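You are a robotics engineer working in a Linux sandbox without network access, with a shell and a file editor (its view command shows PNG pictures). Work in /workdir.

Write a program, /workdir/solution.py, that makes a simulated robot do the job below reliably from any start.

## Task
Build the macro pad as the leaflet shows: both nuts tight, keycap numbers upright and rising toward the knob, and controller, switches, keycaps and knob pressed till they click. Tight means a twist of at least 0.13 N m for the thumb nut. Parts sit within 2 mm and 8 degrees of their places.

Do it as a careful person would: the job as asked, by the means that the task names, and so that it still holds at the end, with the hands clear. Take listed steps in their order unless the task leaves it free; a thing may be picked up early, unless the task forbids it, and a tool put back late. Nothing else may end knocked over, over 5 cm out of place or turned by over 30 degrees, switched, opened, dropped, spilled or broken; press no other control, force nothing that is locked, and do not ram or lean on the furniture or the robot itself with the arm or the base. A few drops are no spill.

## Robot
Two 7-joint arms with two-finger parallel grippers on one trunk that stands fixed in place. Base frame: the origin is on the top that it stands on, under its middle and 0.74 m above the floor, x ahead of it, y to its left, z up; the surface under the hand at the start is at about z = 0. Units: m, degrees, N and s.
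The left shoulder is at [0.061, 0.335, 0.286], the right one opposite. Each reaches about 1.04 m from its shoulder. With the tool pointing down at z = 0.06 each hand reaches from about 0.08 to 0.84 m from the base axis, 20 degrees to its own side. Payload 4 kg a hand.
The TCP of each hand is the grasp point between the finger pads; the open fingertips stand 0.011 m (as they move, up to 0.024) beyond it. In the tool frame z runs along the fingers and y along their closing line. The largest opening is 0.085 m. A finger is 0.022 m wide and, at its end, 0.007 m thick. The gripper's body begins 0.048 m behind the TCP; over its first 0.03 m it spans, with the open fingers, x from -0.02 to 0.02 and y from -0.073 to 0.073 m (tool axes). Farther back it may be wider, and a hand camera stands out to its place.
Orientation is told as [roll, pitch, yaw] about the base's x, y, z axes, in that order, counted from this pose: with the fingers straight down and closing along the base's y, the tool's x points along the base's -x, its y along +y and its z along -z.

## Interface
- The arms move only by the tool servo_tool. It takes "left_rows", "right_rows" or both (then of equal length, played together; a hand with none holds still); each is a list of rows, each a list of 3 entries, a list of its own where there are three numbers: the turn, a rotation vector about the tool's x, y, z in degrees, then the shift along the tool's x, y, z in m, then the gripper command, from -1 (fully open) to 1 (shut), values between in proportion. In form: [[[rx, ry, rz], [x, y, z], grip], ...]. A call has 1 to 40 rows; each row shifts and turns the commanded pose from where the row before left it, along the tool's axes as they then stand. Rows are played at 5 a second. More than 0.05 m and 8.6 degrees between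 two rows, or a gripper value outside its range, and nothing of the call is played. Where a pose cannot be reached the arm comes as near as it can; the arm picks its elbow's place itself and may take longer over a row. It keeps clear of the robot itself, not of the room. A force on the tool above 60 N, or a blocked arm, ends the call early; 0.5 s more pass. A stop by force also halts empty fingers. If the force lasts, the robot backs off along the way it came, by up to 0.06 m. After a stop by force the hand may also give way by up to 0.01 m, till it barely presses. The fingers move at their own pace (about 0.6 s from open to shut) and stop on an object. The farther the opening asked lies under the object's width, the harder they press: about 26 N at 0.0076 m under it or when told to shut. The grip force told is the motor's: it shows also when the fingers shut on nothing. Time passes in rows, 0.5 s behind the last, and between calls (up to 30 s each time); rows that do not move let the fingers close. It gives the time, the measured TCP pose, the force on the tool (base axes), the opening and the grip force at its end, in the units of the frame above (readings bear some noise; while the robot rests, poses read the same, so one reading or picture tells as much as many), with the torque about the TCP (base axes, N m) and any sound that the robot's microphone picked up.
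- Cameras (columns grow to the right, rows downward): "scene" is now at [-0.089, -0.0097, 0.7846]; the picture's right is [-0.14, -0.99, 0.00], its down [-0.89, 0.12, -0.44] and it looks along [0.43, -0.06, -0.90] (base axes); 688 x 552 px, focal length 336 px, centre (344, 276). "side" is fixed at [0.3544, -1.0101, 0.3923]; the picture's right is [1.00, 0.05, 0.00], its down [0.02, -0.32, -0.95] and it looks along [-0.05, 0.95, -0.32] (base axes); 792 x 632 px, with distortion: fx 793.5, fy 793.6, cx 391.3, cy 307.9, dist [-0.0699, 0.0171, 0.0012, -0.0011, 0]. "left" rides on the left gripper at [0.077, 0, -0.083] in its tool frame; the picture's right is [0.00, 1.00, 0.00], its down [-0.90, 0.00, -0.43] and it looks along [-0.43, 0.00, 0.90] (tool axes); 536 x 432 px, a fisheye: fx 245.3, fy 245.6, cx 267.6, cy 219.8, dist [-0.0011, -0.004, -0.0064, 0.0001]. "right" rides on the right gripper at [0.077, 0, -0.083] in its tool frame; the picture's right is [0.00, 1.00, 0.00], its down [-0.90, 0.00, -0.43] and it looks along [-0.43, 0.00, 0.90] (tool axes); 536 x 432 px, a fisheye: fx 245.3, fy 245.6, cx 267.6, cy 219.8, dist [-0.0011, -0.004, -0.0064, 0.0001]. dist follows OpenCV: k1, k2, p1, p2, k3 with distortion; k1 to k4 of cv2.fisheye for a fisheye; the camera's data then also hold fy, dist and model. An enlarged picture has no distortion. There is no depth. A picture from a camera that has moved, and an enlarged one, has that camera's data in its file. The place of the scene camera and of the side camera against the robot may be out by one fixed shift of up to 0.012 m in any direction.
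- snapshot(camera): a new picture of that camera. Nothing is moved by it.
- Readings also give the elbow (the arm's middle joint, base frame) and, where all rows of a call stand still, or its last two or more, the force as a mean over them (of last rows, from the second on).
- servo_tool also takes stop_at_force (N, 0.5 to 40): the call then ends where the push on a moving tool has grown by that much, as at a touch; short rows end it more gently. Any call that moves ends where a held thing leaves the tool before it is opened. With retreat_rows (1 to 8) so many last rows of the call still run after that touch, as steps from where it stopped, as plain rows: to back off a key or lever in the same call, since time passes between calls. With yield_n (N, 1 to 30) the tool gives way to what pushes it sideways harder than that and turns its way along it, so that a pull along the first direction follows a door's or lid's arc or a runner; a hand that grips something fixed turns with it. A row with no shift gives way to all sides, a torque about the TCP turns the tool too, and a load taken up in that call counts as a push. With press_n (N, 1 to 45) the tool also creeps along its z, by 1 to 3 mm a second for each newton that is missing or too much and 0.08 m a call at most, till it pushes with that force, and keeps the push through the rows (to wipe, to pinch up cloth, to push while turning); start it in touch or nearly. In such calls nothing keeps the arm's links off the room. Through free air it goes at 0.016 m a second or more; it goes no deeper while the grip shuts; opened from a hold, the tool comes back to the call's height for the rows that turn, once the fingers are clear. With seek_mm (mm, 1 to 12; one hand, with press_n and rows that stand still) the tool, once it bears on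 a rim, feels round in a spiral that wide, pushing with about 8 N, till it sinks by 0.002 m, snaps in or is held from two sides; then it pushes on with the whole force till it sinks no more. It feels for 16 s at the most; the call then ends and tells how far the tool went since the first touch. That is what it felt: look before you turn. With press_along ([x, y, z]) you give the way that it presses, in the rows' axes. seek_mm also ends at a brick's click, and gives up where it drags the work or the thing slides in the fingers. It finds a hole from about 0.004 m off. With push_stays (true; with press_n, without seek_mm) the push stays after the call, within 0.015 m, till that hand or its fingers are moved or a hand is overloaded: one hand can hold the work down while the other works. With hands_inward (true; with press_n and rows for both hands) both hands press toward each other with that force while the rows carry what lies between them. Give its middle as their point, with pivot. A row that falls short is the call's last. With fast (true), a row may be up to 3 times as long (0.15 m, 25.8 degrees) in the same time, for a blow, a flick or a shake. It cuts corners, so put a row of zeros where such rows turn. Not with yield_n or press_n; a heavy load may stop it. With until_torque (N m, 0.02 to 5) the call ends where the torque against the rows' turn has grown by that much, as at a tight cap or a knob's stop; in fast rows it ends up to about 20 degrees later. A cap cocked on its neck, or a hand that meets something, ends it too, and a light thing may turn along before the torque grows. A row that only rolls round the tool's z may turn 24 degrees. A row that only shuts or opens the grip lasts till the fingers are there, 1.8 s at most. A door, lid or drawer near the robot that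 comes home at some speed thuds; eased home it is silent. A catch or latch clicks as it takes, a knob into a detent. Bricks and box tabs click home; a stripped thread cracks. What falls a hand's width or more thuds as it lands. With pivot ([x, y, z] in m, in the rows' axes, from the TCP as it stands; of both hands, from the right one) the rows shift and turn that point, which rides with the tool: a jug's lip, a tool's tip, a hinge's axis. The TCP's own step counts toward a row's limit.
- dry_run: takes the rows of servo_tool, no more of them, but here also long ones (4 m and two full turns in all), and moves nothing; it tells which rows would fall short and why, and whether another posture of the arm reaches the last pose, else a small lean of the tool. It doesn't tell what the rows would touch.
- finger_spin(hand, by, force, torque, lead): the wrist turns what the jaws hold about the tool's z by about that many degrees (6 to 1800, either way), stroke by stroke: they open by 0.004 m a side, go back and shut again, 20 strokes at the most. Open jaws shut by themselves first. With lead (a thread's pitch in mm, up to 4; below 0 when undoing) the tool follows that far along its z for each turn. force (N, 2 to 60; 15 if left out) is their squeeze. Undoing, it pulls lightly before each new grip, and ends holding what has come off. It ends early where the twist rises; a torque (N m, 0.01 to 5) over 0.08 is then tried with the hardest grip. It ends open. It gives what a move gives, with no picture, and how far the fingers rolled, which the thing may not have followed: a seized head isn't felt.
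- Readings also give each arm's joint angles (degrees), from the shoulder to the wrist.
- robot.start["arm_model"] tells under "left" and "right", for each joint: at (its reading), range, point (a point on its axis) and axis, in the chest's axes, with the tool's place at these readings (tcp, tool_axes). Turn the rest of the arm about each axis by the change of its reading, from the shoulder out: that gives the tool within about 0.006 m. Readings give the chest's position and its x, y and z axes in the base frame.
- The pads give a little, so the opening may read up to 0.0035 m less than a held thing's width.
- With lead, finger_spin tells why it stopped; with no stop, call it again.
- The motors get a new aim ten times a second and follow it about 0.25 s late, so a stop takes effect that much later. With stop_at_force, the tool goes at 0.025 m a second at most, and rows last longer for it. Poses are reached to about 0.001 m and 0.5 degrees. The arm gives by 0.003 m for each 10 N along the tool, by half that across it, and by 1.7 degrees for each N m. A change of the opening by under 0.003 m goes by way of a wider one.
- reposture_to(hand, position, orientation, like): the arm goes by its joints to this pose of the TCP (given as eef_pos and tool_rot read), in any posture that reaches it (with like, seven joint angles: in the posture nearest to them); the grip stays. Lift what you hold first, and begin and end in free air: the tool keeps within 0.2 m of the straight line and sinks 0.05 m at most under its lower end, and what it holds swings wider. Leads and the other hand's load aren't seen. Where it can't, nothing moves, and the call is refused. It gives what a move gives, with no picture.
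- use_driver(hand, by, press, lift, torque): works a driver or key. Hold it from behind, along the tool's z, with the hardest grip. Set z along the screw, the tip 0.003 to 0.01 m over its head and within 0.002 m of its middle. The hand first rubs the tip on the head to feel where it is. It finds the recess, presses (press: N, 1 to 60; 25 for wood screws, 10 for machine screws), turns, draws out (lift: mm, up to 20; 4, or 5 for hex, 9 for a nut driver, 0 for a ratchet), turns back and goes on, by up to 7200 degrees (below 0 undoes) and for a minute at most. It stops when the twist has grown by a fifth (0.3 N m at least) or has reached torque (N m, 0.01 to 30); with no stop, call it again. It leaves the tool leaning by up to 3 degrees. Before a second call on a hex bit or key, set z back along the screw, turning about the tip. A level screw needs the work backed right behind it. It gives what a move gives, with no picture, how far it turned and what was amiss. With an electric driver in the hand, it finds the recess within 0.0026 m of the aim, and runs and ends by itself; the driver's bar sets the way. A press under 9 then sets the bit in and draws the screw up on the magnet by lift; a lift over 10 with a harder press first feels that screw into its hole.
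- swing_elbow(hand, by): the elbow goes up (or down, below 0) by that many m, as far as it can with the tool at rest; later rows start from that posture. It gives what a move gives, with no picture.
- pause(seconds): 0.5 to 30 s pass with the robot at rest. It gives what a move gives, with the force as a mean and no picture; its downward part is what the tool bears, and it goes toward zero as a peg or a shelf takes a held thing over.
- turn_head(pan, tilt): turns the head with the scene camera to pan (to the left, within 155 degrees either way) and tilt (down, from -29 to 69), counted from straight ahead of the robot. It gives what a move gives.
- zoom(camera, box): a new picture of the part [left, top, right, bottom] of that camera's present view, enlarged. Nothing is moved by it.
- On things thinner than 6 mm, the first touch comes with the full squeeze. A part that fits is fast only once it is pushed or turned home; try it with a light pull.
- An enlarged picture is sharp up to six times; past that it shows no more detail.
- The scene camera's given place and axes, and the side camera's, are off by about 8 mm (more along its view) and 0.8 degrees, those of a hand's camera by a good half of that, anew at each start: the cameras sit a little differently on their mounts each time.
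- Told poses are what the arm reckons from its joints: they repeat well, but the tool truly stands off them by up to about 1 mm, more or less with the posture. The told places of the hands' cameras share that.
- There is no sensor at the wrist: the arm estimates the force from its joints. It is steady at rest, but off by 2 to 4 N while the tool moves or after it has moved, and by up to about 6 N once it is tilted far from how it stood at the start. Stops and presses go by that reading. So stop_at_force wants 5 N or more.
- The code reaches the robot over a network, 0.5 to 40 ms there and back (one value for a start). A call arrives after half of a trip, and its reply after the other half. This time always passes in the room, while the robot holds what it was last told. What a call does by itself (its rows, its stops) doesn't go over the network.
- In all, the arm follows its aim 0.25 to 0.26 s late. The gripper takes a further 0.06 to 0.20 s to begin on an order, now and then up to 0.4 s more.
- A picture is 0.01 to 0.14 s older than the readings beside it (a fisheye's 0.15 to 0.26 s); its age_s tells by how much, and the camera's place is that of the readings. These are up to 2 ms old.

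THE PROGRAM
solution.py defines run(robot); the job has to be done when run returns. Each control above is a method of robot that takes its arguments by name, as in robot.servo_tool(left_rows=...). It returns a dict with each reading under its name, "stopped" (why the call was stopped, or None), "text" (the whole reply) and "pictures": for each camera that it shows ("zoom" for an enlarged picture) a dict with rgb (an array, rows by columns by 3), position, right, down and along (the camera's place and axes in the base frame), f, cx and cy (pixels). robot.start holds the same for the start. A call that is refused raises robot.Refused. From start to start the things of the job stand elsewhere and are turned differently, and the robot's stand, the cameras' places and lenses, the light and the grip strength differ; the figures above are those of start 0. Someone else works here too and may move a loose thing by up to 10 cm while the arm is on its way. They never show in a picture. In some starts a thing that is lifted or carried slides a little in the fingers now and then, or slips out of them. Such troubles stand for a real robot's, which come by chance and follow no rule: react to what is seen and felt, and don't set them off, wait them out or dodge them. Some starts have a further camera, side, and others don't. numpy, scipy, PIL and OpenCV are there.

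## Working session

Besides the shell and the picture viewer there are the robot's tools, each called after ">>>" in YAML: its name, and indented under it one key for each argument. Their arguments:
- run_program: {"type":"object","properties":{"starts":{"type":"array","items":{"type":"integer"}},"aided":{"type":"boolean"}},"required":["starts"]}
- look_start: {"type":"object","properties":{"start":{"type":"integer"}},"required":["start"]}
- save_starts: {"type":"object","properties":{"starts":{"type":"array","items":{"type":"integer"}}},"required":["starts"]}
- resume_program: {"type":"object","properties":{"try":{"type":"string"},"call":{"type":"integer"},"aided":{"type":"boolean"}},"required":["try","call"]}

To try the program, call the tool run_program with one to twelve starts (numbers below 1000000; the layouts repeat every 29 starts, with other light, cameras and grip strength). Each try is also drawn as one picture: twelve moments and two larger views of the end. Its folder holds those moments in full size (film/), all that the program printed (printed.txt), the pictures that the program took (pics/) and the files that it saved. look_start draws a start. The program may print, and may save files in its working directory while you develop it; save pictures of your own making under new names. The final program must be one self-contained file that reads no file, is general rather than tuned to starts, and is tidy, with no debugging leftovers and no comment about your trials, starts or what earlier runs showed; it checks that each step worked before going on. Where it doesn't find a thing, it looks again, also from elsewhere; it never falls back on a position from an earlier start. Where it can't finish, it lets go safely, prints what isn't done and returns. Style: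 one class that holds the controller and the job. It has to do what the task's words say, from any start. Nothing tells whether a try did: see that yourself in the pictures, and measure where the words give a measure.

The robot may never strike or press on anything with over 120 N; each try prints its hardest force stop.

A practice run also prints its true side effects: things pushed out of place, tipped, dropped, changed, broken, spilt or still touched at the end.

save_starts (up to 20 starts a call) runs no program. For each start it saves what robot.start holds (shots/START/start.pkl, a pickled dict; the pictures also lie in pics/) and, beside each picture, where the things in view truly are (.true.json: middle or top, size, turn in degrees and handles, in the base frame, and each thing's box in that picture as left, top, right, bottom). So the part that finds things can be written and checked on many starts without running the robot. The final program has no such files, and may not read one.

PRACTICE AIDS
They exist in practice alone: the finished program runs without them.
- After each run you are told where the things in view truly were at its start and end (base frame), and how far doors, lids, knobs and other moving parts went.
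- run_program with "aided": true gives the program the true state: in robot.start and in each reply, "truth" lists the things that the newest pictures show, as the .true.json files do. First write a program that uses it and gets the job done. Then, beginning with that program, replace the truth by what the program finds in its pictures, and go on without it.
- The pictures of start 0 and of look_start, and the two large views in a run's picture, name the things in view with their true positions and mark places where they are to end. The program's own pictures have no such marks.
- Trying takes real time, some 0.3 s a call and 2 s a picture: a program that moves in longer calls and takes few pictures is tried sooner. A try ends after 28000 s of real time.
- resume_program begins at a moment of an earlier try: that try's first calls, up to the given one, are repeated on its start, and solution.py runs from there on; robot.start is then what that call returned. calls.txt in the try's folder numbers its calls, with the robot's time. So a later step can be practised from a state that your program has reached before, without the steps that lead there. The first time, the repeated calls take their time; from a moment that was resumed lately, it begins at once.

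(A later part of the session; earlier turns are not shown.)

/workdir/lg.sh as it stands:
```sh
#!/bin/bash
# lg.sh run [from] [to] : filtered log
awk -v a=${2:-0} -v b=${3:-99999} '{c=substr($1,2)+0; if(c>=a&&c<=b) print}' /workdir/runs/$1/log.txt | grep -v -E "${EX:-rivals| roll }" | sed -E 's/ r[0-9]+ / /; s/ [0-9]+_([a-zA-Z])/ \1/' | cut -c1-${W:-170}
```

```bash
cd /workdir; cat src/p6b_look.py src/p6c_carry.py
```

```text
    # ------------------------------------------------------------ looking

    def look(self, hand, point, zoom):
        """An enlarged picture from the hand's camera, centred on a point."""
        if not self.at_rest:
            self.call("pause", seconds=0.5)
            self.at_rest = True
        tool, lens = self.tool(hand), self.lenses[hand]
        x, y, z = apply(inverse(tool @ CAMERA @ self.mount[hand]), point)
        size = np.array(lens["rgb"].shape[1::-1])
        half = size / 2 / zoom
        middle = (lens["cx"], lens["cy"]) + lens["f"] * np.arctan2(np.hypot(x, y), z) * unit(np.array([x, y]))
        middle = np.clip(middle, half, size - half)
        box = np.round(np.r_[middle - half, middle + half]).astype(int).tolist()
        picture = self.call("zoom", camera=hand, box=box)["pictures"]["zoom"]
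        view = make_view(picture, camera_pose(picture) @ self.mount[hand])
        view.covers = [(fingers_shape(self.width(hand)), tool)]
        return view

    def calibrate(self, hand):
        """Finds where the hand's camera truly sits, from how it sees the finger pads."""
        self.set_opening(hand, 0.028)
        for _ in range(3):
            self.mount[hand] = np.eye(4)
            view = self.look(hand, apply(self.tool(hand), [0, 0, 0.004]), 3.2)
            view.covers, view.pose = [], inverse(self.tool(hand)) @ view.pose
            pads = pads_shape(self.width(hand))
            offsets = itertools.product(np.arange(-9, 9.1, 1), np.arange(-9, 9.1, 1), (-8, 0, 8))
            starts = [shift(*CAMERA[:3, :3] @ offset * MM) for offset in offsets]
            starts.sort(key=lambda start: -match(pads, start, [view], 5, 120))
            poses = [fit(pads, start, [view], (4, 4, 4, 0.4, 0.4, 0.4), (6, 4, 2, 1.3)) for start in starts[:25]]
            pose = max(poses, key=lambda pose: match(pads, pose, [view]))
            dev.show(f"pads_{hand}", view, [(pads, pose)], match(pads, pose, [view]), difference(pose, np.eye(4))[:3] / MM)  #dev
            if match(pads, pose, [view]) > 0.6:
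                self.mount[hand] = inverse(view.pose) @ inverse(pose) @ view.pose
                return
            self.glide(hand, self.aim[hand] @ turn("z", -20))
        raise RuntimeError(f"the {hand} camera does not make out the fingers")

    def survey(self):
        """Looks over the table with the head's camera; the first time, it also measures the room."""
        for hand in HANDS:
            self.park(hand)
        self.call("turn_head", pan=0, tilt=66)
        self.call("pause", seconds=0.5)
        whole = add_tints(make_view(self.call("snapshot", camera="scene")["pictures"]["scene"]))
        if not self.surveys:
            self.furniture = measure_room(whole)
            self.update_room()
        self.surveys = [whole]
        for x, y in itertools.product((0.14, 0.46), (-0.42, 0, 0.42)):
            corners = project(whole, [(x + a * 0.18, y + b * 0.24, 0) for a in (-1, 1) for b in (-1, 1)])
            box = np.clip(np.r_[corners.min(0), corners.max(0)], 0, np.tile(whole.size, 2)).round().astype(int)
            picture = self.call("zoom", camera="scene", box=box.tolist())["pictures"]["zoom"]
            self.surveys.append(add_tints(make_view(picture)))
        self.align_surveys()

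    def align_surveys(self):
        """Shifts the head's views by as much as its camera is out, and takes the pad's colours out of the close ones."""
        for view in self.surveys:
            view.pose = self.scene_error @ view.pose
        for view in self.surveys[1:] if self.pad is not None else []:
            discount(view, self.assembly, self.pad)

    def look_round(self, hand, place, part):
        """A wide view from the hand's camera in which to look for a part."""
        view = add_tints(self.look(hand, place, 2))
        return view if part.long else discount(view, self.assembly, self.pad)

    def credit(self, place, view):
        """From 1 down to 0, how far to believe a sighting: not where the robot or the room may be the cause."""
        ray = np.linspace(place, view.pose[:3, 3], 60)
        if place[0] < -0.08 or any(gaps(model, apply(inverse(pose), ray)).min() < 0.005 for model, pose in view.covers):
            return 0.0
        return np.interp(gaps(self.room, ray[:40]).min(), (-0.02, -0.015, 0.004), (0, 0.6, 1))

    def sightings(self, part, views, least):
        """Spots in the views where the part may lie, the likeliest first."""
        known = [place for name, place in self.visited if name == part.name]
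        found, result = [(spot, view) for view in views for spot in spots(part, view) if spot.score > least], []
        for spot, view in found:
            spot.score *= self.credit(spot.place, view)
        for spot, _ in sorted(found, key=lambda pair: -pair[0].score):
            apart = 0.03 if part.long else 0.013
            if spot.score > 0 and all(np.linalg.norm((spot.place - place)[:2]) > apart for place in known):
                known.append(spot.place)
                result.append(spot)
        return result

    def hover(self, place, height, hands):
        """Brings a camera over a place, at about that height, and tells whose it is."""
        options = []
        for hand, yaw, lean, off in itertools.product(hands, range(0, 360, 30), (0, 20, -20), (10, 35)):
            tool = upright_tool((0, 0, 0), yaw, lean)
            sight = apply(tool @ turn("y", -off), UP)
            tool = shift(*(place - sight * height - apply(tool, CAMERA[:3, 3]))) @ tool
            column = self.column(hand, tool, max(self.width(hand), 0.05), 0, self.held[hand])
            if column is not None:
                cost = self.effort(column) + 0.01 * (abs(lean) + abs(off - lean - 10)) + 1.5 * hands.index(hand)
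                cost += sum(distance(tool @ CAMERA, camera) < 0.06 for camera in self.failed_views)
                options.append((cost + 3 * self.unseen(tool, place), column))
        for _, column in sorted(options, key=lambda option: option[0])[:3]:
            if self.enter(column):
                if self.width(column.hand) < 0.045 and not self.holds(column.hand):
                    self.set_opening(column.hand, 0.05)
                return column.hand
        return None

    def hands_for(self, *places):
        """Both hands, first the one that reaches the places more easily."""
        def trouble(hand):
            spans = [np.linalg.norm((place - shoulder(hand))[:2]) for place in places]
            return sum(max(0.27 - span, 0) + 2 * max(span - 0.68, 0) + 0.02 * span for span in spans) \
                + 0.01 * self.is_parked(hand)
        return sorted(HANDS, key=trouble)

    def identify(self, part, spot, wide, close):
        """The part as it lies at a spot; None unless edges and colours bear it out and it is still loose."""
        found = recognise(part, spot, wide, close)
        dev.show(part.name, close, [(part.model, found.pose)], found.edges, found.colours, spot.score, dev.pp(found.pose))  #dev
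        rivals = [colour_fit(cap, found.pose, found.patch, 1).share for cap in self.kit.caps if part.legend]
        dev.note("rivals", rivals) if rivals else None  #dev
        doubts = sum(distance(found.pose, pose) < 0.015 for pose in self.refuted)
        spare = found.edges - part.clear - 0.04 * (tilt(found.pose) > 60) - 0.06 * min(doubts, 2)
        sure = spare > 0 and found.colours >= max([0.12, 0.28 - 0.7 * spare, *rivals])
        if not part.long and spare < 0.12:
            tumbled = recognise_tumbled(part, spot, wide, close)
            rivals = [telling_colour(cap, tumbled.pose, found.patch) for cap in self.kit.caps if part.legend]
            if tumbled.edges > max(found.edges + 0.05, 0.63) and tumbled.colours >= max([0.28, *rivals]):
                found, sure = tumbled, True
                dev.show("tumbled", close, [(part.model, found.pose)], found.edges, found.colours, dev.pp(found.pose))  #dev
        middle = apply(found.pose, part.middle)
        fitted = [apply(self.pad @ seat, part.middle) for other, seat in self.fitted if other is part]
        return found if sure and all(np.linalg.norm((middle - place)[:2]) > 0.008 for place in fitted) else None

    def inspect(self, part, place, hands, least):
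        """Looks for the part at a place, and round it; gives its pose and the wide view, or None."""
        hand = self.hover(place, 0.33 if part.long else 0.2, hands)
        if hand is None:
            return None
        wide = self.look_round(hand, place, part)
        options = self.sightings(part, [wide], least)
        options.sort(key=lambda spot: 4 * np.linalg.norm(spot.place - place) - spot.score)
        for spot in options[:3]:
            if np.linalg.norm(spot.place - place) > 0.14:
                continue
            close = wide if part.long else self.look(hand, spot.place, 6)
            found = self.identify(part, spot, wide, close)
            if found:
                found.view, found.hand, found.read = wide, hand, False
                if part.legend and tilt(found.pose) < 45:
                    found.pose, lead = read_legend(found.pose, close)
                    dev.note("legend", lead, dev.pp(found.pose))  #dev
                    found.read = lead > 0.1
                return found
            self.visited.append((part.name, spot.place))
        self.failed_views.append(wide.pose)
        return None

    def find(self, part, near=None, seat=None):
        """Finds the part: near where it last was, where the pictures show its colour, then from place to place.

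        A second round goes over the same ground from other sides, and heeds fainter patches of colour.
        """
        def try_at(place):
            hands = self.hands_for(place, place if seat is None else seat[:3, 3])
            found = self.inspect(part, place, hands, least - 0.06)
            self.visited += [] if found else [(part.name, place)]
            return found

        def try_sightings(most, view=None):
            views = [view] if view else self.surveys[:1] if part.long else self.surveys[1:]
            for _ in range(most):
                options = self.sightings(part, views, least - 0.07 * bool(view))
                found = options and try_at(options[0].place)
                if found or not options:
                    return found
            return None

        def try_from(place):
            hand = self.hover(place, 0.34, self.hands_for(place))
            if hand is None:
                return None
            view = self.look_round(hand, place, part)
            self.failed_views.append(view.pose)
            return try_sightings(2, view)

        least, self.failed_views = 0.35, []
        fresh = len(self.visited) if near is None else None
        found = near is not None and try_at(np.r_[near[:2], 0.01]) or try_sightings(3)
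        for least in (0.35, 0.22):
            if not found:
                self.survey()
                self.visited, fresh = [] if fresh is None else self.visited[fresh:], None
                found = try_sightings(4) or near is not None and try_at(np.r_[near[:2], 0.01])
            for x, y in SEARCH_PLACES:
                found = found or try_from(np.array([x, y, 0.01]))
        if not found:
            raise RuntimeError(f"the {part.name} is nowhere to be seen")
        return found

    # ------------------------------------------------------------ planning

    def known_column(self, memo, hand, bottom, opening, rise, load=None):
        """As `column`, but tool poses that differ by only a few mm share one answer."""
        key = (hand, load is None, *np.round(bottom[:3, :3].ravel() * 30), *np.round(bottom[:3, 3] / 0.012))
        if key not in memo:
            memo[key] = self.column(hand, bottom, opening, rise, load)
        return memo[key]

    def seating(self, hand, load, seat, memo=None, after=None):
        """The best way to bring a held part to its seat: the column, the part's turn, and where to let go."""
        part, best, fingers = load.part, None, fingertips(load.width + 4 * MM)
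        heights = np.arange(max(part.slack[0], 0), part.slack[1] + 0.1 * MM, 0.5 * MM)
        for by in [0] if part.legend else np.arange(0, 360, part.likeness):
            tool = seat @ turn("z", by) @ inverse(load.pose)
            if tilt(tool) < (176 if part is self.kit.nut else 130):
                continue
            arguments = hand, self.pad @ tool, load.width, part.entry + 0.009, load
            column = self.column(*arguments) if memo is None else self.known_column(memo, *arguments)
            if column is None:
                continue
            cost = column.cost + 0.002 * np.abs(column.joints - (self.joints(hand) if after is None else after)).max()
            if best is not None and cost >= best.cost:
                continue
            for height in heights:
                gap = gaps(self.assembly, apply(raised(tool, height), fingers)).min() / MM
                if gap > 0.7:
                    break
            beside = gaps(self.assembly, apply(raised(tool, height + 1.5 * MM), fingers)).min() / MM
            cost += 0.3 * max(1.5 - beside, 0) + 2 * max(0.5 - gap, 0)
            if gap > (0 if memo is not None else -1.5) and (best is None or cost < best.cost):
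                best = Record(column=column, target=seat @ turn("z", by), height=height, cost=cost)
        return best

    def floor_under(self, part, pose):
        """The height that the fingertips must stay above beside a part; it may itself be sunk in a hole of the plate."""
        if part.long:
            return 0.0
        x, y, _ = np.abs(apply(inverse(self.pad) @ pose, part.middle))
        return max(apply(pose, part.model.corners)[:, 2].min(), PLATE_TOP * MM * (x < 0.08 and y < 0.018))

    def plan_grasp(self, part, found, holds, seat):
        """The best grip on a part; with a seat, one from which it can be set in without being put down."""
        options = list(grasps(part, found.pose, holds(part, found.pose), self.floor_under(part, found.pose),
                              seat is not None))
        if part is self.kit.nut and seat is not None:
            options = [grasp for grasp in options if abs(grasp.slant) < 1 and grasp.offset < 1]
        firmest = max([0.4] + [grasp.cover for grasp in options])
        for grasp in options:
            grasp.opening = grasp.width + (0.014 if grasp.width > 0.04 else 0.009)
            grasp.load = Record(part=part, pose=inverse(grasp.tool) @ found.pose, width=grasp.width, waist=grasp.waist,
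                                clear=found.edges)
            grasp.cost += 2 * (1 - grasp.cover / firmest) + 0.03 * grasp.offset
            grasp.cost += 0.005 * abs(grasp.lean) + 0.02 * max(-grasp.lean, 0)
            grasp.cost += 4 * crowding(part, found.pose, grasp.tool, grasp.opening, found.view)
            if seat is None:
                grasp.cost += 0.06 * putting_leans(grasp.load)[0][0]
            else:
                grasp.cost += 0.02 * abs(grasp.slant) + 0.02 * max(-grasp.slant, 0)
            for tool in self.failed_grasps:
                if distance(grasp.tool, tool) < 0.03 and abs(grasp.tool[:3, 1] @ tool[:3, 1]) > 0.95:
                    grasp.cost += 0.8 + (angle(grasp.tool, tool) < 12)
        memo, best = {}, None
        for grasp in sorted(options, key=lambda grasp: grasp.cost):
            if best is not None and grasp.cost + 0.1 > best.cost:
                break
            tips = apply(inverse(self.pad) @ grasp.tool, fingertips(grasp.opening))
            passing = tips[tips[:, 2] < BOARD_LEVEL * MM] * (1, 1, 0) + UP * (BOARD_LEVEL + 0.8) * MM
            blocked = max(np.interp(gaps(self.assembly, points).min(initial=1) / MM, (deep, 0, 0.5), (8, 3, 0))
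                          for points, deep in ((tips, -3), (passing, -0.7)))
            for hand in HANDS:
                column = self.known_column(memo, hand, grasp.tool, grasp.opening, 0.025)
                if column is None:
                    continue
                cost = grasp.cost + blocked + self.effort(column) + 0.4 * (hand != found.hand)
                if best is not None and cost >= best.cost:
                    continue
                way = Record(cost=0) if seat is None else self.seating(hand, grasp.load, seat, memo, column.joints)
                if way is not None and (best is None or cost + way.cost < best.cost):
                    exact = self.column(hand, grasp.tool, grasp.opening, 0.025)
                    if exact is not None:
                        best = Record(grasp=grasp, column=exact, seat=seat, cost=cost + way.cost, blocked=blocked > 5)
        return best

    def plan_pick(self, part, found, seat):
        """How to take a part: straight to its seat if that goes well, else so as to lay it down more handily first."""
        ways = [(0, part, square_holds, seat)] if found.read or not part.legend else []
        if part is self.kit.board:
            ways += [(3, self.kit.board_end, square_holds, None), (4, part, square_holds, None)]
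        else:
            ways += [(3, part, square_holds, None)] + [(4.5, part, skewed_holds, None)] * (not part.long)
        best = None
        for handicap, handled, holds, goal in ways:
            plan = (best is None or best.cost > handicap) and self.plan_grasp(handled, found, holds, goal)
            if plan and (best is None or plan.cost + handicap < best.cost):
                best, plan.cost = plan, plan.cost + handicap
        return best

    # ------------------------------------------------------------ picking up and putting down

    def holds(self, hand):
        return self.held[hand] is not None

    def look_at_held(self, hand):
        load = self.held[hand]
        pose, part = self.tool(hand) @ load.pose, load.part
        if part.long:
            return [self.look(hand, apply(self.tool(hand), (x, 0, 0.02)), 3) for x in (0.085, 0)]
        return [self.look(hand, apply(pose, part.middle), 6)]

    def measure_held(self, hand, views=None):
        """Measures the held part anew, for it may have slid or swung between the pads; tells whether it could."""
        if not self.holds(hand):
            return False
        load, views = self.held[hand], views or self.look_at_held(hand)
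        part, tool = load.part, self.tool(hand)
        if self.fitted and tool[2, 3] < 0.07:
            for view in views:
                view.covers = [view.covers[0], (self.assembly, self.pad)]
        best = fit_in_fingers(load, tool, views)
        clear = match(part.model, best, views)
        change = difference(inverse(tool) @ best, load.pose)  #dev
        dev.show("held", views[0], [(part.model, best)], clear, change[:3] / MM, np.degrees(change[3:]), self.width(hand))  #dev
        if clear > 0.85 * part.clear:
            load.pose, load.clear = inverse(tool) @ best, clear
        return clear > 0.85 * part.clear

    def look_again(self, hand, part, found):
        """The part's pose as seen from just above it; None if it is no longer there."""
        view = self.look(hand, apply(found.pose, part.middle), 2.2 if part.long else 6)
        if part.long:
            pose = fit(part.model, found.pose, [view], (3, 3, 3, 2, 2, 2))
        else:
            view.covers.append((self.assembly, raised(self.pad, -MM)))
            starts = [shift(*np.multiply(step, 2 * MM)) @ found.pose
                      for step in itertools.product(range(-2, 3), range(-2, 3), range(-1, 2))]
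            pose = search(part.model, starts, [view], (2, 2, 1, 1, 1, 3), 4)
        dev.show("close", view, [(part.model, pose)], match(part.model, pose, [view]), dev.pp(pose))  #dev
        return pose if match(part.model, pose, [view]) > 0.85 * part.clear else None

    def pick_up(self, found, plan):
        """Takes a second, close look at the part, grips it and lifts it; tells whether it is in the hand."""
        grasp, column, load = plan.grasp, plan.column, plan.grasp.load
        hand, part = column.hand, load.part
        dev.note("grasp", hand, "seat" if plan.seat is not None else "move", grasp.kind, round(grasp.offset), grasp.cover, grasp.cost, plan.cost, column.gap, np.round(column.joints))  #dev
        if not self.enter(column):
            self.failed_grasps.append(grasp.tool)
            return False
        self.opening[hand] = grasp.opening
        self.glide(hand, column.near, 0.08)
        pose = self.look_again(hand, part, found)
        if pose is None:
            self.failed_grasps.append(grasp.tool)
            self.refuted.append(found.pose)
            self.leave(hand, 0)
            return False
        centre = apply(inverse(found.pose), apply(grasp.tool, [0, 0, finger_reach(grasp.width)]))
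        turned = np.degrees(difference(pose, found.pose)[5])
        goal = shift(*apply(pose, centre)) @ turn("z", turned) @ shift(*-apply(found.pose, centre)) @ grasp.tool
        self.nudge(hand, raised(goal, 0.012))
        stopped = self.glide(hand, goal, 0.012, stop_at_force=6)
        short = self.tool(hand)[2, 3] - goal[2, 3]
        dev.note("down", stopped, difference(self.tool(hand), goal)[:3] / MM, self.reading[f"{hand}_wrist_force"])  #dev
        if not stopped or short < max(part.band[1] - part.lowest - 2.5 * MM, 2 * MM):
            self.set_opening(hand, 0)
            dev.note("shut", self.width(hand), self.reading[f"{hand}_grasp_force"], self.reading[f"{hand}_wrist_force"])  #dev
            if self.width(hand) > (0.55 * grasp.width if part.long else 4 * MM):
                load.pose = inverse(self.tool(hand)) @ pose
                load.pose[1, 3] -= apply(load.pose, load.waist)[1]
                self.held[hand] = load
                self.glide(hand, raised(self.aim[hand], 0.012), 0.04)
            else:
                self.set_opening(hand, grasp.opening)
        if not self.holds(hand):
            self.failed_grasps.append(grasp.tool)
        self.leave(hand, 0.013 if self.holds(hand) else 0.025)
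        self.measure_held(hand)
        return self.holds(hand)

    def let_go(self, hand):
        if self.holds(hand):
            self.held[hand] = None
            self.set_opening(hand, self.width(hand) + 6 * MM)

    def free_room(self):
        """A function that tells how far places on the table are from anything there; below zero where they are in it."""
        plan = ground_plan(self.surveys[0], 0, 4 * MM)
        smooth = sample(self.surveys[0].sharpness, plan.pixels) < 0.08
        bare = np.uint8((unlike(plan.tint, "wood") < 0.5) & smooth & plan.shown)
        bare[gaps(PAD_BULK, apply(inverse(self.pad), plan.places.reshape(-1, 3))).reshape(bare.shape) < 0.01] = 0
        room = (cv2.distanceTransform(bare, cv2.DIST_L2, 3) - cv2.distanceTransform(1 - bare, cv2.DIST_L2, 3)) * 4 * MM
        return lambda places: sample(room, (places - plan.places[0, 0])[None, :, 1::-1] / (4 * MM))[0]

    def resting_places(self, hand):
        """Columns by which the held part may be laid on a free stretch of the table, as upright as can be.

        The board, when held by an end, is rather laid across the base, where its edges can be gripped.
        """
        load, room = self.held[hand], self.free_room()
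        part = load.part

        def room_under(tool):
            return room(apply(tool @ load.pose, part.model.points[::7]))

        def ranked(tools, sequel=lambda pose: 0):
            columns = [self.column(hand, tool, load.width + 0.01, 0.025 + 0.01 * part.long, load) for tool in tools]
            return sorted(filter(None, columns), key=lambda column: self.effort(column) + sequel(column.bottom @ load.pose)
                          + 8 * np.mean(room_under(column.bottom) < 0.006))

        def cost_to_seat(pose):
            laid = Record(pose=pose, edges=1, view=self.surveys[0], hand=hand)
            plan = self.plan_grasp(self.kit.board, laid, square_holds, self.kit.board.seats[0])
            return 20 if plan is None else plan.cost

        if part is self.kit.board_end:
            yield from ranked([self.pad @ seat @ turn("z", by) @ inverse(load.pose)
                               for seat in part.seats for by in (90, -90)], cost_to_seat)[:2]
        places = np.array(list(itertools.product(np.arange(0.1, 0.65, 0.02), np.arange(-0.6, 0.6, 0.02), [0])))
        places = places[room(places) > 0.025]
        places = places[np.argsort(np.linalg.norm(places - (0.33, 0, 0), axis=1) - 3 * np.minimum(room(places), 0.06))]
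        ends = np.vstack([apply(load.pose, part.model.corners), fingertips(load.width)])
        for (_, lean), place in itertools.product(putting_leans(load)[:30:3], places[:150]):
            tools = [upright_tool(place, yaw, lean) for yaw in range(0, 360, 30)]
            tools = [raised(tool, 0.3 * MM - apply(tool, ends)[:, 2].min()) for tool in tools]
            yield from ranked(tool for tool in tools if room_under(tool).min() > 0.012)[:1]

    def put_down(self, hand):
        """Lays the held part down; tells where it then is."""
        load = self.held[hand]
        for column in itertools.islice(self.resting_places(hand), 6):
            arrived = self.enter(column)
            if not self.holds(hand):
                return self.lost_at
            if arrived:
                self.glide(hand, column.near, 0.08)
                self.glide(hand, raised(column.bottom, -1 * MM), 0.015, stop_at_force=6)
                self.let_go(hand)
                self.leave(hand)
                return apply(column.bottom @ load.pose, load.part.middle)
        raise RuntimeError(f"there is no free place to put the {load.part.name} down")

    def touching(self, point, rise, aside=0.0):
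        """Tool poses with the tips of the shut fingers that far above a point, each with a cost."""
        tools = []
        for by, lean in itertools.product(range(0, 360, 30), (0, 15, -15, 30, 45)):
            tool = upright_tool((0, 0, 0), heading(self.pad) + by, lean)
            tool = shift(*(point - apply(tool, (-7.4 * MM * np.sign(lean), aside, finger_reach(0))))) @ tool
            gap = gaps(self.assembly, apply(inverse(self.pad) @ tool, fingertips(0))).min()
            repeats = sum(abs(tool[:3, 1] @ failed[:3, 1]) > 0.7 for failed in self.failed_presses)
            tools.append((raised(tool, rise), 0.02 * abs(lean) + 0.3 * max(2 - gap / MM, 0) + 0.7 * repeats))
        return tools

    def drag(self, part, found):
        """Draws a part that is hard to grip toward free table, with the fingertips on it; tells where it then is."""
        room, points = self.free_room(), apply(found.pose, part.model.points[::3])
        step = max((0.04 * turn("z", by)[:3, 0] for by in range(0, 360, 15)),
                   key=lambda step: sum(np.minimum(room(points + share * step), 0.025).mean() for share in (0.4, 1)))
        top = apply(found.pose, part.top if part.long else part.middle)
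        top[2] = top[2] if part.long else points[:, 2].max()
        column = self.reach_for(found.hand, self.touching(top, 0.008), 0)
        hand = column.hand
        self.glide(hand, raised(column.bottom, -0.014), 0.012, stop_at_force=6)
        dev.note("drag", step, self.tool(hand)[2, 3] - column.bottom[2, 3], self.reading[f"{hand}_wrist_force"])  #dev
        self.glide(hand, shift(*step) @ self.aim[hand], 0.025, press_n=7, press_along=(-self.aim[hand][2, :3]).tolist())
        dev.note("dragged", self.tool(hand)[:3, 3] - column.bottom[:3, 3], self.reading[f"{hand}_wrist_force"])  #dev
        self.aim[hand], self.failed_grasps = self.tool(hand), []
        self.leave(hand)
        return top + step
```

```bash
cd /workdir; cat src/p6d_job.py
```

```text
    # ------------------------------------------------------------ the pad

    def note_fitted(self, part, seat):
        self.fitted.append((part, seat))
        self.update_assembly()

    def update_assembly(self):
        pieces = list(self.kit.base.model.pieces)
        for part, seat in self.fitted:
            pieces += placed(part.model.pieces, seat)
        self.assembly = edge_model(pieces, 0.8)

    def find_pad(self):
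        """Finds the base with all that is on it."""
        whole = Record(**{**vars(self.kit.base), "model": self.assembly})
        if self.fitted:
            whole.colours = ("dark", "yellow", "green", "grey")
        found = self.find(whole, None if self.pad is None else self.pad[:3, 3])
        self.pad = fit(self.assembly, levelled(found.pose), [found.view], (3, 3, 0.7, 0.1, 0.1, 2))

    def correct_scene_camera(self):
        """Shifts what the head's camera saw by as much as it is out at the base."""
        seen = [fit(self.assembly, shift(x, y) @ self.pad, self.surveys[:1], (10, 10, 0.01, 0.01, 0.01, 1), (4, 3, 2, 1.3))
                for x, y in itertools.product(np.arange(-0.024, 0.025, 0.008), repeat=2)]
        seen = max(seen, key=lambda pose: match(self.assembly, pose, self.surveys[:1]))
        self.scene_error = shift(*(self.pad - seen)[:2, 3])
        self.align_surveys()
        self.update_room()
        dev.note("scene error", self.scene_error[:2, 3] / MM)  #dev

    def measure_pad(self, views, cover):
        """Measures the pad anew in views from close by; tells whether it is still where it was."""
        for view in views:
            view.covers = [view.covers[0], cover]
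        pose = fit(self.assembly, levelled(self.pad), views, (1.5, 1.5, 0.5, 0.15, 0.15, 0.4), (20, 12, 8, 5, 3, 2, 1.3))
        clear = match(self.assembly, pose, views)
        dev.show("pad", views[0], [(self.assembly, pose)], clear, difference(pose, self.pad)[:3] / MM, dev.pp(pose))  #dev
        if clear > 0.43:
            self.pad = pose
        return clear > 0.43

    # ------------------------------------------------------------ setting parts in

    def height_in_seat(self, part, pose, seat):
        """How high above its seat a part is, given its pose in the pad's frame; None if it is beside it or askew."""
        own, step = inverse(seat) @ pose, 360 if part.legend else part.likeness
        skew = 0 if part.round else abs((heading(own) + step / 2) % step - step / 2)
        dev.note("off", own[:3, 3] / MM, tilt(own), skew)  #dev
        straight = np.linalg.norm(own[:2, 3]) < 1.8 * MM and max(tilt(own), skew) < (3 if part.long else 8)
        return own[2, 3] if straight and own[2, 3] > -2.5 * MM else None

    def set_in(self, hand, seat):
        """Carries the held part to its seat and lowers it in as far as it goes lightly; tells whether it went in."""
        load = self.held[hand]
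        part, arrived, misses = load.part, False, 0

        def tool_at(height):
            if part.round:
                way.target = seat @ turn("z", heading(inverse(self.pad) @ way.column.bottom @ load.pose))
            return self.pad @ raised(way.target, height) @ inverse(load.pose)

        for _ in range(6):
            way = self.seating(hand, load, seat)
            if way is None:
                break
            dev.note("seating", way.cost, way.height, way.column.gap, np.round(way.column.joints), tilt(way.column.bottom))  #dev
            if not arrived or angle(way.column.top, self.aim[hand]) > 25:
                if arrived:
                    self.leave(hand)
                arrived = self.enter(way.column)
                if not (arrived and self.measure_held(hand)):
                    break
                if angle(tool_at(0), way.column.bottom) > 3:
                    continue
            planned = tool_at(0)
            views = self.look_at_seat(hand, seat, tool_at(part.entry + (0.014 if part.long else 0.009)))
            if not self.measure_held(hand, views):
                break
            if not self.measure_pad(views, (part.model, self.tool(hand) @ load.pose)):
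                self.leave(hand)
                self.find_pad()
                arrived = False
                continue
            if distance(planned, tool_at(0)) > 0.008 or angle(planned, tool_at(0)) > 4:
                continue
            if part.long:
                self.glide(hand, tool_at(part.entry + 0.014))
                self.glide(hand, tool_at(part.entry + 0.006), 0.05)
                if not self.measure_held(hand):
                    break
            if not part.long and self.glide(hand, tool_at(part.entry + 2.5 * MM), stop_at_force=10):
                dev.note("obstructed", self.tool(hand)[2, 3] - tool_at(0)[2, 3])  #dev
                break
            self.nudge(hand, tool_at(part.entry + 2.5 * MM))
            self.clicked = False
            stopped = self.glide(hand, tool_at(way.height + min(part.slack[0], 0)), 0.01, stop_at_force=7)
            dev.note("set in", stopped, (inverse(self.pad @ way.target) @ self.tool(hand) @ load.pose)[:3, 3] / MM, self.reading[f"{hand}_wrist_force"])  #dev
            self.measure_held(hand)
            height = self.height_in_seat(part, inverse(self.pad) @ self.tool(hand) @ load.pose, seat)
            if self.clicked or height is not None and height < part.started:
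                return True
            self.glide(hand, raised(self.aim[hand], max(part.entry - (height or 0), 0) + 0.005), 0.04)
            misses += 1
            if misses == 3 or not self.holds(hand):
                break
        self.leave(hand)
        return False

    def look_at_seat(self, hand, seat, above):
        """Pictures of the held part and its seat together; a long part is held aside to show the studs."""
        load = self.held[hand]
        if not load.part.long:
            self.glide(hand, raised(above, 0.018))
            self.glide(hand, above, stop_at_force=10)
            return [self.look(hand, apply(self.pad @ seat, (0, 0, load.part.entry + 0.005)), 4.5)]
        aside = max((above @ shift(y=side * 0.05) for side in (-1, 1)),
                    key=lambda tool: self.clearance(hand, self.joints(hand), tool, load.width, load))
        self.glide(hand, raised(aside, 0.025))
        self.glide(hand, aside, 0.08)
        between = (aside[:3, 3] - above[:3, 3]) / 2
        return [self.look(hand, apply(self.pad, (x * MM, y * MM, 0.035)) + between, 2.8) for x, y in STUDS]

    def install(self, part, seat):
        """Fetches a part and fixes it in its seat, starting over whenever a step does not work out."""
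        near, self.clicked = None, False
        self.refuted, self.failed_grasps, self.failed_presses = [], [], []
        for _ in range(14):
            found = self.find(part, near, self.pad @ seat)
            near, self.lost_at = apply(found.pose, part.middle), None
            on_seat = distance(levelled(found.pose), levelled(self.pad @ seat)) < 4 * MM and tilt(found.pose) < 8
            if on_seat and self.fasten(found.hand, part, seat):
                return
            plan = self.plan_pick(part, found, seat)
            if plan is None or plan.blocked or len(self.failed_grasps) > 2:
                near = self.drag(part, found)
                continue
            hand = plan.column.hand
            picked = self.pick_up(found, plan)
            self.failed_grasps = [] if picked else self.failed_grasps
            if picked or self.lost_at is not None:
                for view in self.surveys:
                    view.covers.append((part.model, found.pose))
            went_in = picked and plan.seat is not None and self.set_in(hand, seat)
            fell_in = self.lost_at is not None and np.linalg.norm((self.lost_at - (self.pad @ seat)[:3, 3])[:2]) < 0.035
            if (went_in or fell_in) and self.fasten(hand, part, seat):
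                return
            if self.holds(hand):
                near = self.put_down(hand)
                if plan.seat is not None and len(part.seats) > 1:  # another of its kind may lie in the way
                    near = (self.pad @ seat)[:3, 3]
            elif picked or self.lost_at is not None:
                near = (self.pad @ seat)[:3, 3] if self.lost_at is None else self.lost_at
        raise RuntimeError(f"the {part.name} would not go into its place")

    # ------------------------------------------------------------ fixing parts

    def see_in_seat(self, hand, part, seat):
        """The pose of a part that is in or on its seat, in the pad's frame; None if it is not there."""
        places = [(x * MM, y * MM, 0) for x, y in STUDS] if part.long else [part.middle]
        views = [self.look(hand, apply(self.pad @ seat, place), 4.5) for place in places]
        if not self.measure_pad(views, (part.model, self.pad @ seat @ shift(z=part.entry / 4))):
            return None
        for view in views:
            view.covers = view.covers[:1]
        headings = np.arange(0, part.likeness, 7.5) if part.round else [0]
        starts = [self.pad @ raised(seat, height) @ turn("z", by)
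                  for height in np.arange(0, part.entry, MM) for by in headings]
        pose = search(part.model, starts, views, (0.4, 0.4, 2, 1.5, 1.5, 6), 3)
        clear = match(part.model, pose, views)
        dev.show("seated", views[-1], [(part.model, pose)], clear, dev.pp(inverse(self.pad @ seat) @ pose))  #dev
        return inverse(self.pad) @ pose if clear > 0.8 * part.clear else None

    def free_roll(self, hand):
        """How far the hand can be rolled back and forth from where it is; the elbow swings along."""
        limits = []
        for way in (-5, 5):
            joints, by = self.joints(hand), 0
            while abs(by) < 300:
                step = np.r_[0, 0, 0, np.radians(way) * self.aim[hand][:3, 2]]
                before, joints = joints, follow(hand, joints, step)
                beyond = np.maximum(JOINT_LOW - joints, joints - JOINT_HIGH) > 0
                beyond[2] = abs(joints[2]) > 50
                gap = self.clearance(hand, joints, self.aim[hand] @ turn("z", by + way), 0.03)
                tighter = gap < self.clearance(hand, before, self.aim[hand] @ turn("z", by), 0.03)
                if (beyond & (np.abs(joints) > np.abs(before))).any() or gap < 0.003 and tighter:
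                    break
                by += way
            limits.append(by)
        return limits

    def reach_for(self, hand, tools, opening):
        """Goes to just above the handiest of some tool poses over the pad, each with a cost; gives its column."""
        options = []
        for other in (hand, other_hand(hand)):
            columns = [(self.column(other, tool, opening, 0.015), cost) for tool, cost in tools]
            options += [(self.effort(column) + cost + (other != hand), column) for column, cost in columns if column]
        for _, column in sorted(options, key=lambda option: option[0])[:3]:
            self.glide(hand, raised(self.aim[hand], max(column.near[2, 3] - self.aim[hand][2, 3], 0)), 0.08)
            self.opening[column.hand] = opening
            beside = column.hand == hand and np.abs(column.joints - self.joints(hand)).max() < 40
            if not beside:
                self.leave(hand, 0)
            if beside or self.enter(column):
                self.glide(column.hand, column.near, 0.08)
                return column
        raise RuntimeError("neither hand reaches the place")

    def screw_down(self, hand, seat):
        """Runs the nut down its stud, and on till the hardest grip slips round it; tells whether it is tight.

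        The nut looks the same every 22.5 degrees. Each stroke is half of that off a whole number of these,
        so the next picture shows whether the nut went along.
        """
        nut, width, stuck = self.kit.nut, 17.7 * MM, 0
        pose = inverse(self.pad) @ self.tool(hand) @ self.held[hand].pose if self.holds(hand) else seat
        for _ in range(100):
            back, forth = self.free_roll(hand)
            dev.note("roll", back, forth, self.joints(hand))  #dev
            regrip = not self.holds(hand) or back < -30 and forth < min(turns_left(pose, seat), 100)
            if regrip:
                self.held[hand] = None
                self.set_opening(hand, width + 8 * MM)
                self.roll(hand, back)
                pose, forth = self.see_in_seat(hand, nut, seat), self.free_roll(hand)[1]
                if pose is None:
                    return False
                place = apply(self.pad @ pose, (0, 0, 4.5 * MM + finger_reach(width)))
                self.nudge(hand, upright_tool(place, heading(self.aim[hand])))
                self.set_opening(hand, 0)
                self.held[hand] = Record(part=nut, pose=inverse(self.tool(hand)) @ self.pad @ pose, width=width)
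                self.glide(hand, raised(self.aim[hand], -MM))
            by, before = (min(turns_left(pose, seat), forth) - 11.25) // 22.5 * 22.5 + 11.25, pose
            if by < 30 or self.roll(hand, by, by / 360 * PITCH):
                return False
            pose = self.see_in_seat(hand, nut, seat)
            if pose is None or not self.holds(hand):
                return False
            turned = abs((heading(pose) - heading(before) + 11.25) % 22.5 - 11.25)
            stuck = stuck + (0.5 if regrip else 1) if turned < 4 and before[2, 3] - seat[2, 3] < 1.2 * MM else 0
            dev.note("stroke", by, (pose[2, 3] - seat[2, 3]) / MM, turned, self.width(hand) / MM, self.reading[f"{hand}_wrist_force"], heading(self.pad))  #dev
            if stuck >= 2:
                return True
        return False

    def press(self, hand, part, seat, hard):
        """Presses on a part with the shut fingers, till it clicks if it is one that does; tells with which hand."""
        aside = 3.4 * MM * (part is self.kit.switch)  # one finger only, lest the stem wedge between the two
        above = part.slack[1] + 2 * MM
        column = self.reach_for(hand, self.touching(apply(self.pad @ seat, part.top), above, aside), 0)
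        hand = column.hand
        self.nudge(hand, column.bottom)
        for force in ((24, 32) if hard else (24,)) if part.clicks else (8,):
            self.glide(hand, raised(column.bottom, -above - force * ARM_GIVE), 0.015, stop_at_force=force + 8)
            dev.note("press", force, (self.tool(hand)[2, 3] - column.bottom[2, 3] + above) / MM, self.reading[f"{hand}_wrist_force"], self.width(hand) / MM, tilt(column.bottom))  #dev
            if self.clicked:
                break
        if self.width(hand) > 1.5 * MM:
            self.set_opening(hand, 0.012)
        self.glide(hand, column.near, 0.08)
        self.failed_presses += [column.bottom] * (part.clicks and not self.clicked)
        return hand

    def fasten(self, hand, part, seat):
        """Fixes a part that has been set, or has fallen, into its seat; tells whether it then sits as it should."""
        nut, in_seat = part is self.kit.nut, self.holds(hand)
        for attempt in range(5):
            if nut and in_seat and attempt:
                place = apply(self.pad @ seat, (0, 0, 0.034))
                hand = self.reach_for(hand, [(upright_tool(place, by), 0) for by in range(0, 360, 30)], 0.026).hand
            fixed = in_seat and (not nut or self.screw_down(hand, seat))
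            self.let_go(hand)
            if in_seat and not nut and (part.clicks or attempt):
                hand = self.press(hand, part, seat, attempt > 0)
            else:
                self.glide(hand, raised(self.aim[hand], 0.025), 0.08)
            self.opening[hand] = 0.05
            self.leave(hand, 0)
            if not in_seat:
                hand = self.hover(apply(self.pad, seat[:3, 3]), 0.17, [hand, other_hand(hand)]) or hand
            pose = self.see_in_seat(hand, part, seat)
            height = None if pose is None else self.height_in_seat(part, pose, seat)
            in_seat = height is not None and height < part.entry - (not part.clicks) * 2 * MM
            flush = in_seat and height < 1.4 * MM
            if part.clicks and self.clicked and fixed:
                done = flush or not in_seat or attempt > 1
            else:
                done = flush and fixed and (attempt > 1 or not part.clicks)
            if done:
                self.note_fitted(part, seat @ turn("z", heading(pose) if nut else 0))
                return True
            if not in_seat:
                return False
        raise RuntimeError(f"the {part.name} is in its place but does not go home")

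    def press_loosened(self):
        """Where something was heard to pop, presses the parts that were fitted before once more."""
        tops = {tuple(np.round(seat[:2, 3], 3)): (part, seat) for part, seat in self.fitted[:-1] if part.clicks}
        for _ in range(3):
            pops, self.pops = self.pops, []
            for part, seat in tops.values():
                covered = distance(seat, self.fitted[-1][1]) < 0.008
                if not covered and any(np.linalg.norm((pop - (self.pad @ seat)[:3, 3])[:2]) < 0.03 for pop in pops):
                    self.leave(self.press(min(HANDS, key=self.is_parked), part, seat, False), 0)

    # ------------------------------------------------------------ the job

    def steps(self):
        kit = self.kit
        parts = [kit.board, kit.plate, kit.nut, kit.controller, kit.switch, *kit.caps, kit.knob]
        return [(part, seat) for part in parts for seat in part.seats]

    def build(self):
        if self.pad is None:
            for hand in HANDS:
                self.park(hand)
                self.calibrate(hand)
            self.survey()
            self.update_assembly()
            self.find_pad()
            self.correct_scene_camera()
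        for part, seat in self.steps()[len(self.fitted):]:
            dev.checkpoint(self, part)  #dev
            self.install(part, seat)
            self.press_loosened()
        dev.checkpoint(self, None)  #dev

    def withdraw(self):
        """Lays down whatever is still held and takes both hands away from the table."""
        for hand in HANDS:
            if self.holds(hand):
                self.leave(hand)
                self.put_down(hand)
            self.leave(hand, 0)
            self.park(hand)

    def run(self):
        for work in (self.build, self.withdraw):
            try:
                work()
            except (RuntimeError, self.robot.Refused) as trouble:
                print(f"Cannot go on: {trouble}.")
        left = [part.name for part, _ in self.steps()[len(self.fitted):]]
        print(f"Not fitted: {', '.join(left)}." if left else "The macro pad is built.")


def run(robot):
    dev.prepare(robot)  #dev
    builder = MacroPadBuilder(robot)
    dev.restore(builder)  #dev
    builder.run()
```

```bash
cd /workdir; W=200 ./lg.sh 039_start72 755 792 | cut -c1-220 | head -80
```

```text
c755 t1086 pad 0.683 [0.27 -0.03 -0.14] [276.1 92.0 -0.3] yaw -101.2 tilt 0.1
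c755 t1086 seated 0.756 [0.1 0.1 1.0] yaw 0.3 tilt 3.4
c755 t1086 off [0.08 0.07 0.99] 3.429 0.277
c755 t1086 ===== 12 keycap F2
c759 t1094 keycapF2 0.819 0.294 0.356 [159.1 -296.8 1.2] yaw 36.4 tilt 3.8
c759 t1094 legend 0.599 [159.1 -296.8 1.2] yaw -53.7 tilt 3.8
c759 t1094 grasp left seat (-54 -14) 0 0.569 1.237 2.348 0.005 [78 72 0 22 -6 98 -24]
c761 t1099 TEXT servo_tool (left hand out of reach, approached as far as the arm can: row 1 (row 1: the arm would meet the robot's body; short by 0.007 m and 0.0 degrees))
c763 t1100 close 0.743 [158.7 -296.1 -0.1] yaw -53.2 tilt 4.2
c765 t1102 TEXT servo_tool (left hand out of reach, approached as far as the arm can: row 1 (row 1: the arm would meet the robot's body; short by 0.017 m and 0.0 degrees))
c766 t1103 TEXT servo_tool (left hand out of reach, approached as far as the arm can: row 1 (row 1: the arm would meet the robot's body; short by 0.019 m and 0.0 degrees))
c767 t1104 TEXT servo_tool (left hand out of reach, approached as far as the arm can: row 1 (row 1: the arm would meet the robot's body; short by 0.019 m and 0.0 degrees))
c768 t1106 down None [3.47 -4.70 25.16] (-1.600 0.100 0.500)
c769 t1107 shut 0.000 32.100 (-1.300 0.200 0.500)
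c777 t1114 keycapF2 0.820 0.295 0.368 [159.1 -296.7 1.5] yaw 36.3 tilt 3.9
c777 t1114 legend 0.594 [159.1 -296.7 1.5] yaw -53.7 tilt 3.9
c777 t1114 grasp left seat (126 14) 0 0.569 1.633 3.611 0.003 [78 72 0 22 -6 99 156]
c777 t1114 via [72 64 -0 41 -3 92 41]
c780 t1129 TEXT servo_tool (left hand out of reach, approached as far as the arm can: row 1 (row 1: the arm would meet the robot's body; short by 0.006 m and 0.0 degrees))
c782 t1130 close 0.786 [158.5 -297.0 0.6] yaw -53.5 tilt 0.6
c784 t1133 TEXT servo_tool (left hand out of reach, approached as far as the arm can: row 1 (row 1: the arm would meet the robot's body; short by 0.017 m and 0.0 degrees))
c785 t1134 TEXT servo_tool (left hand out of reach, approached as far as the arm can: row 1 (row 1: the arm would meet the robot's body; short by 0.019 m and 0.0 degrees))
c786 t1134 TEXT servo_tool (left hand out of reach, approached as far as the arm can: row 1 (row 1: the arm would meet the robot's body; short by 0.019 m and 0.0 degrees))
c787 t1136 down None [4.17 -5.44 25.80] (-0.900 -0.500 1.000)
c788 t1137 shut 0.000 31.900 (-1.000 -0.500 0.700)
```

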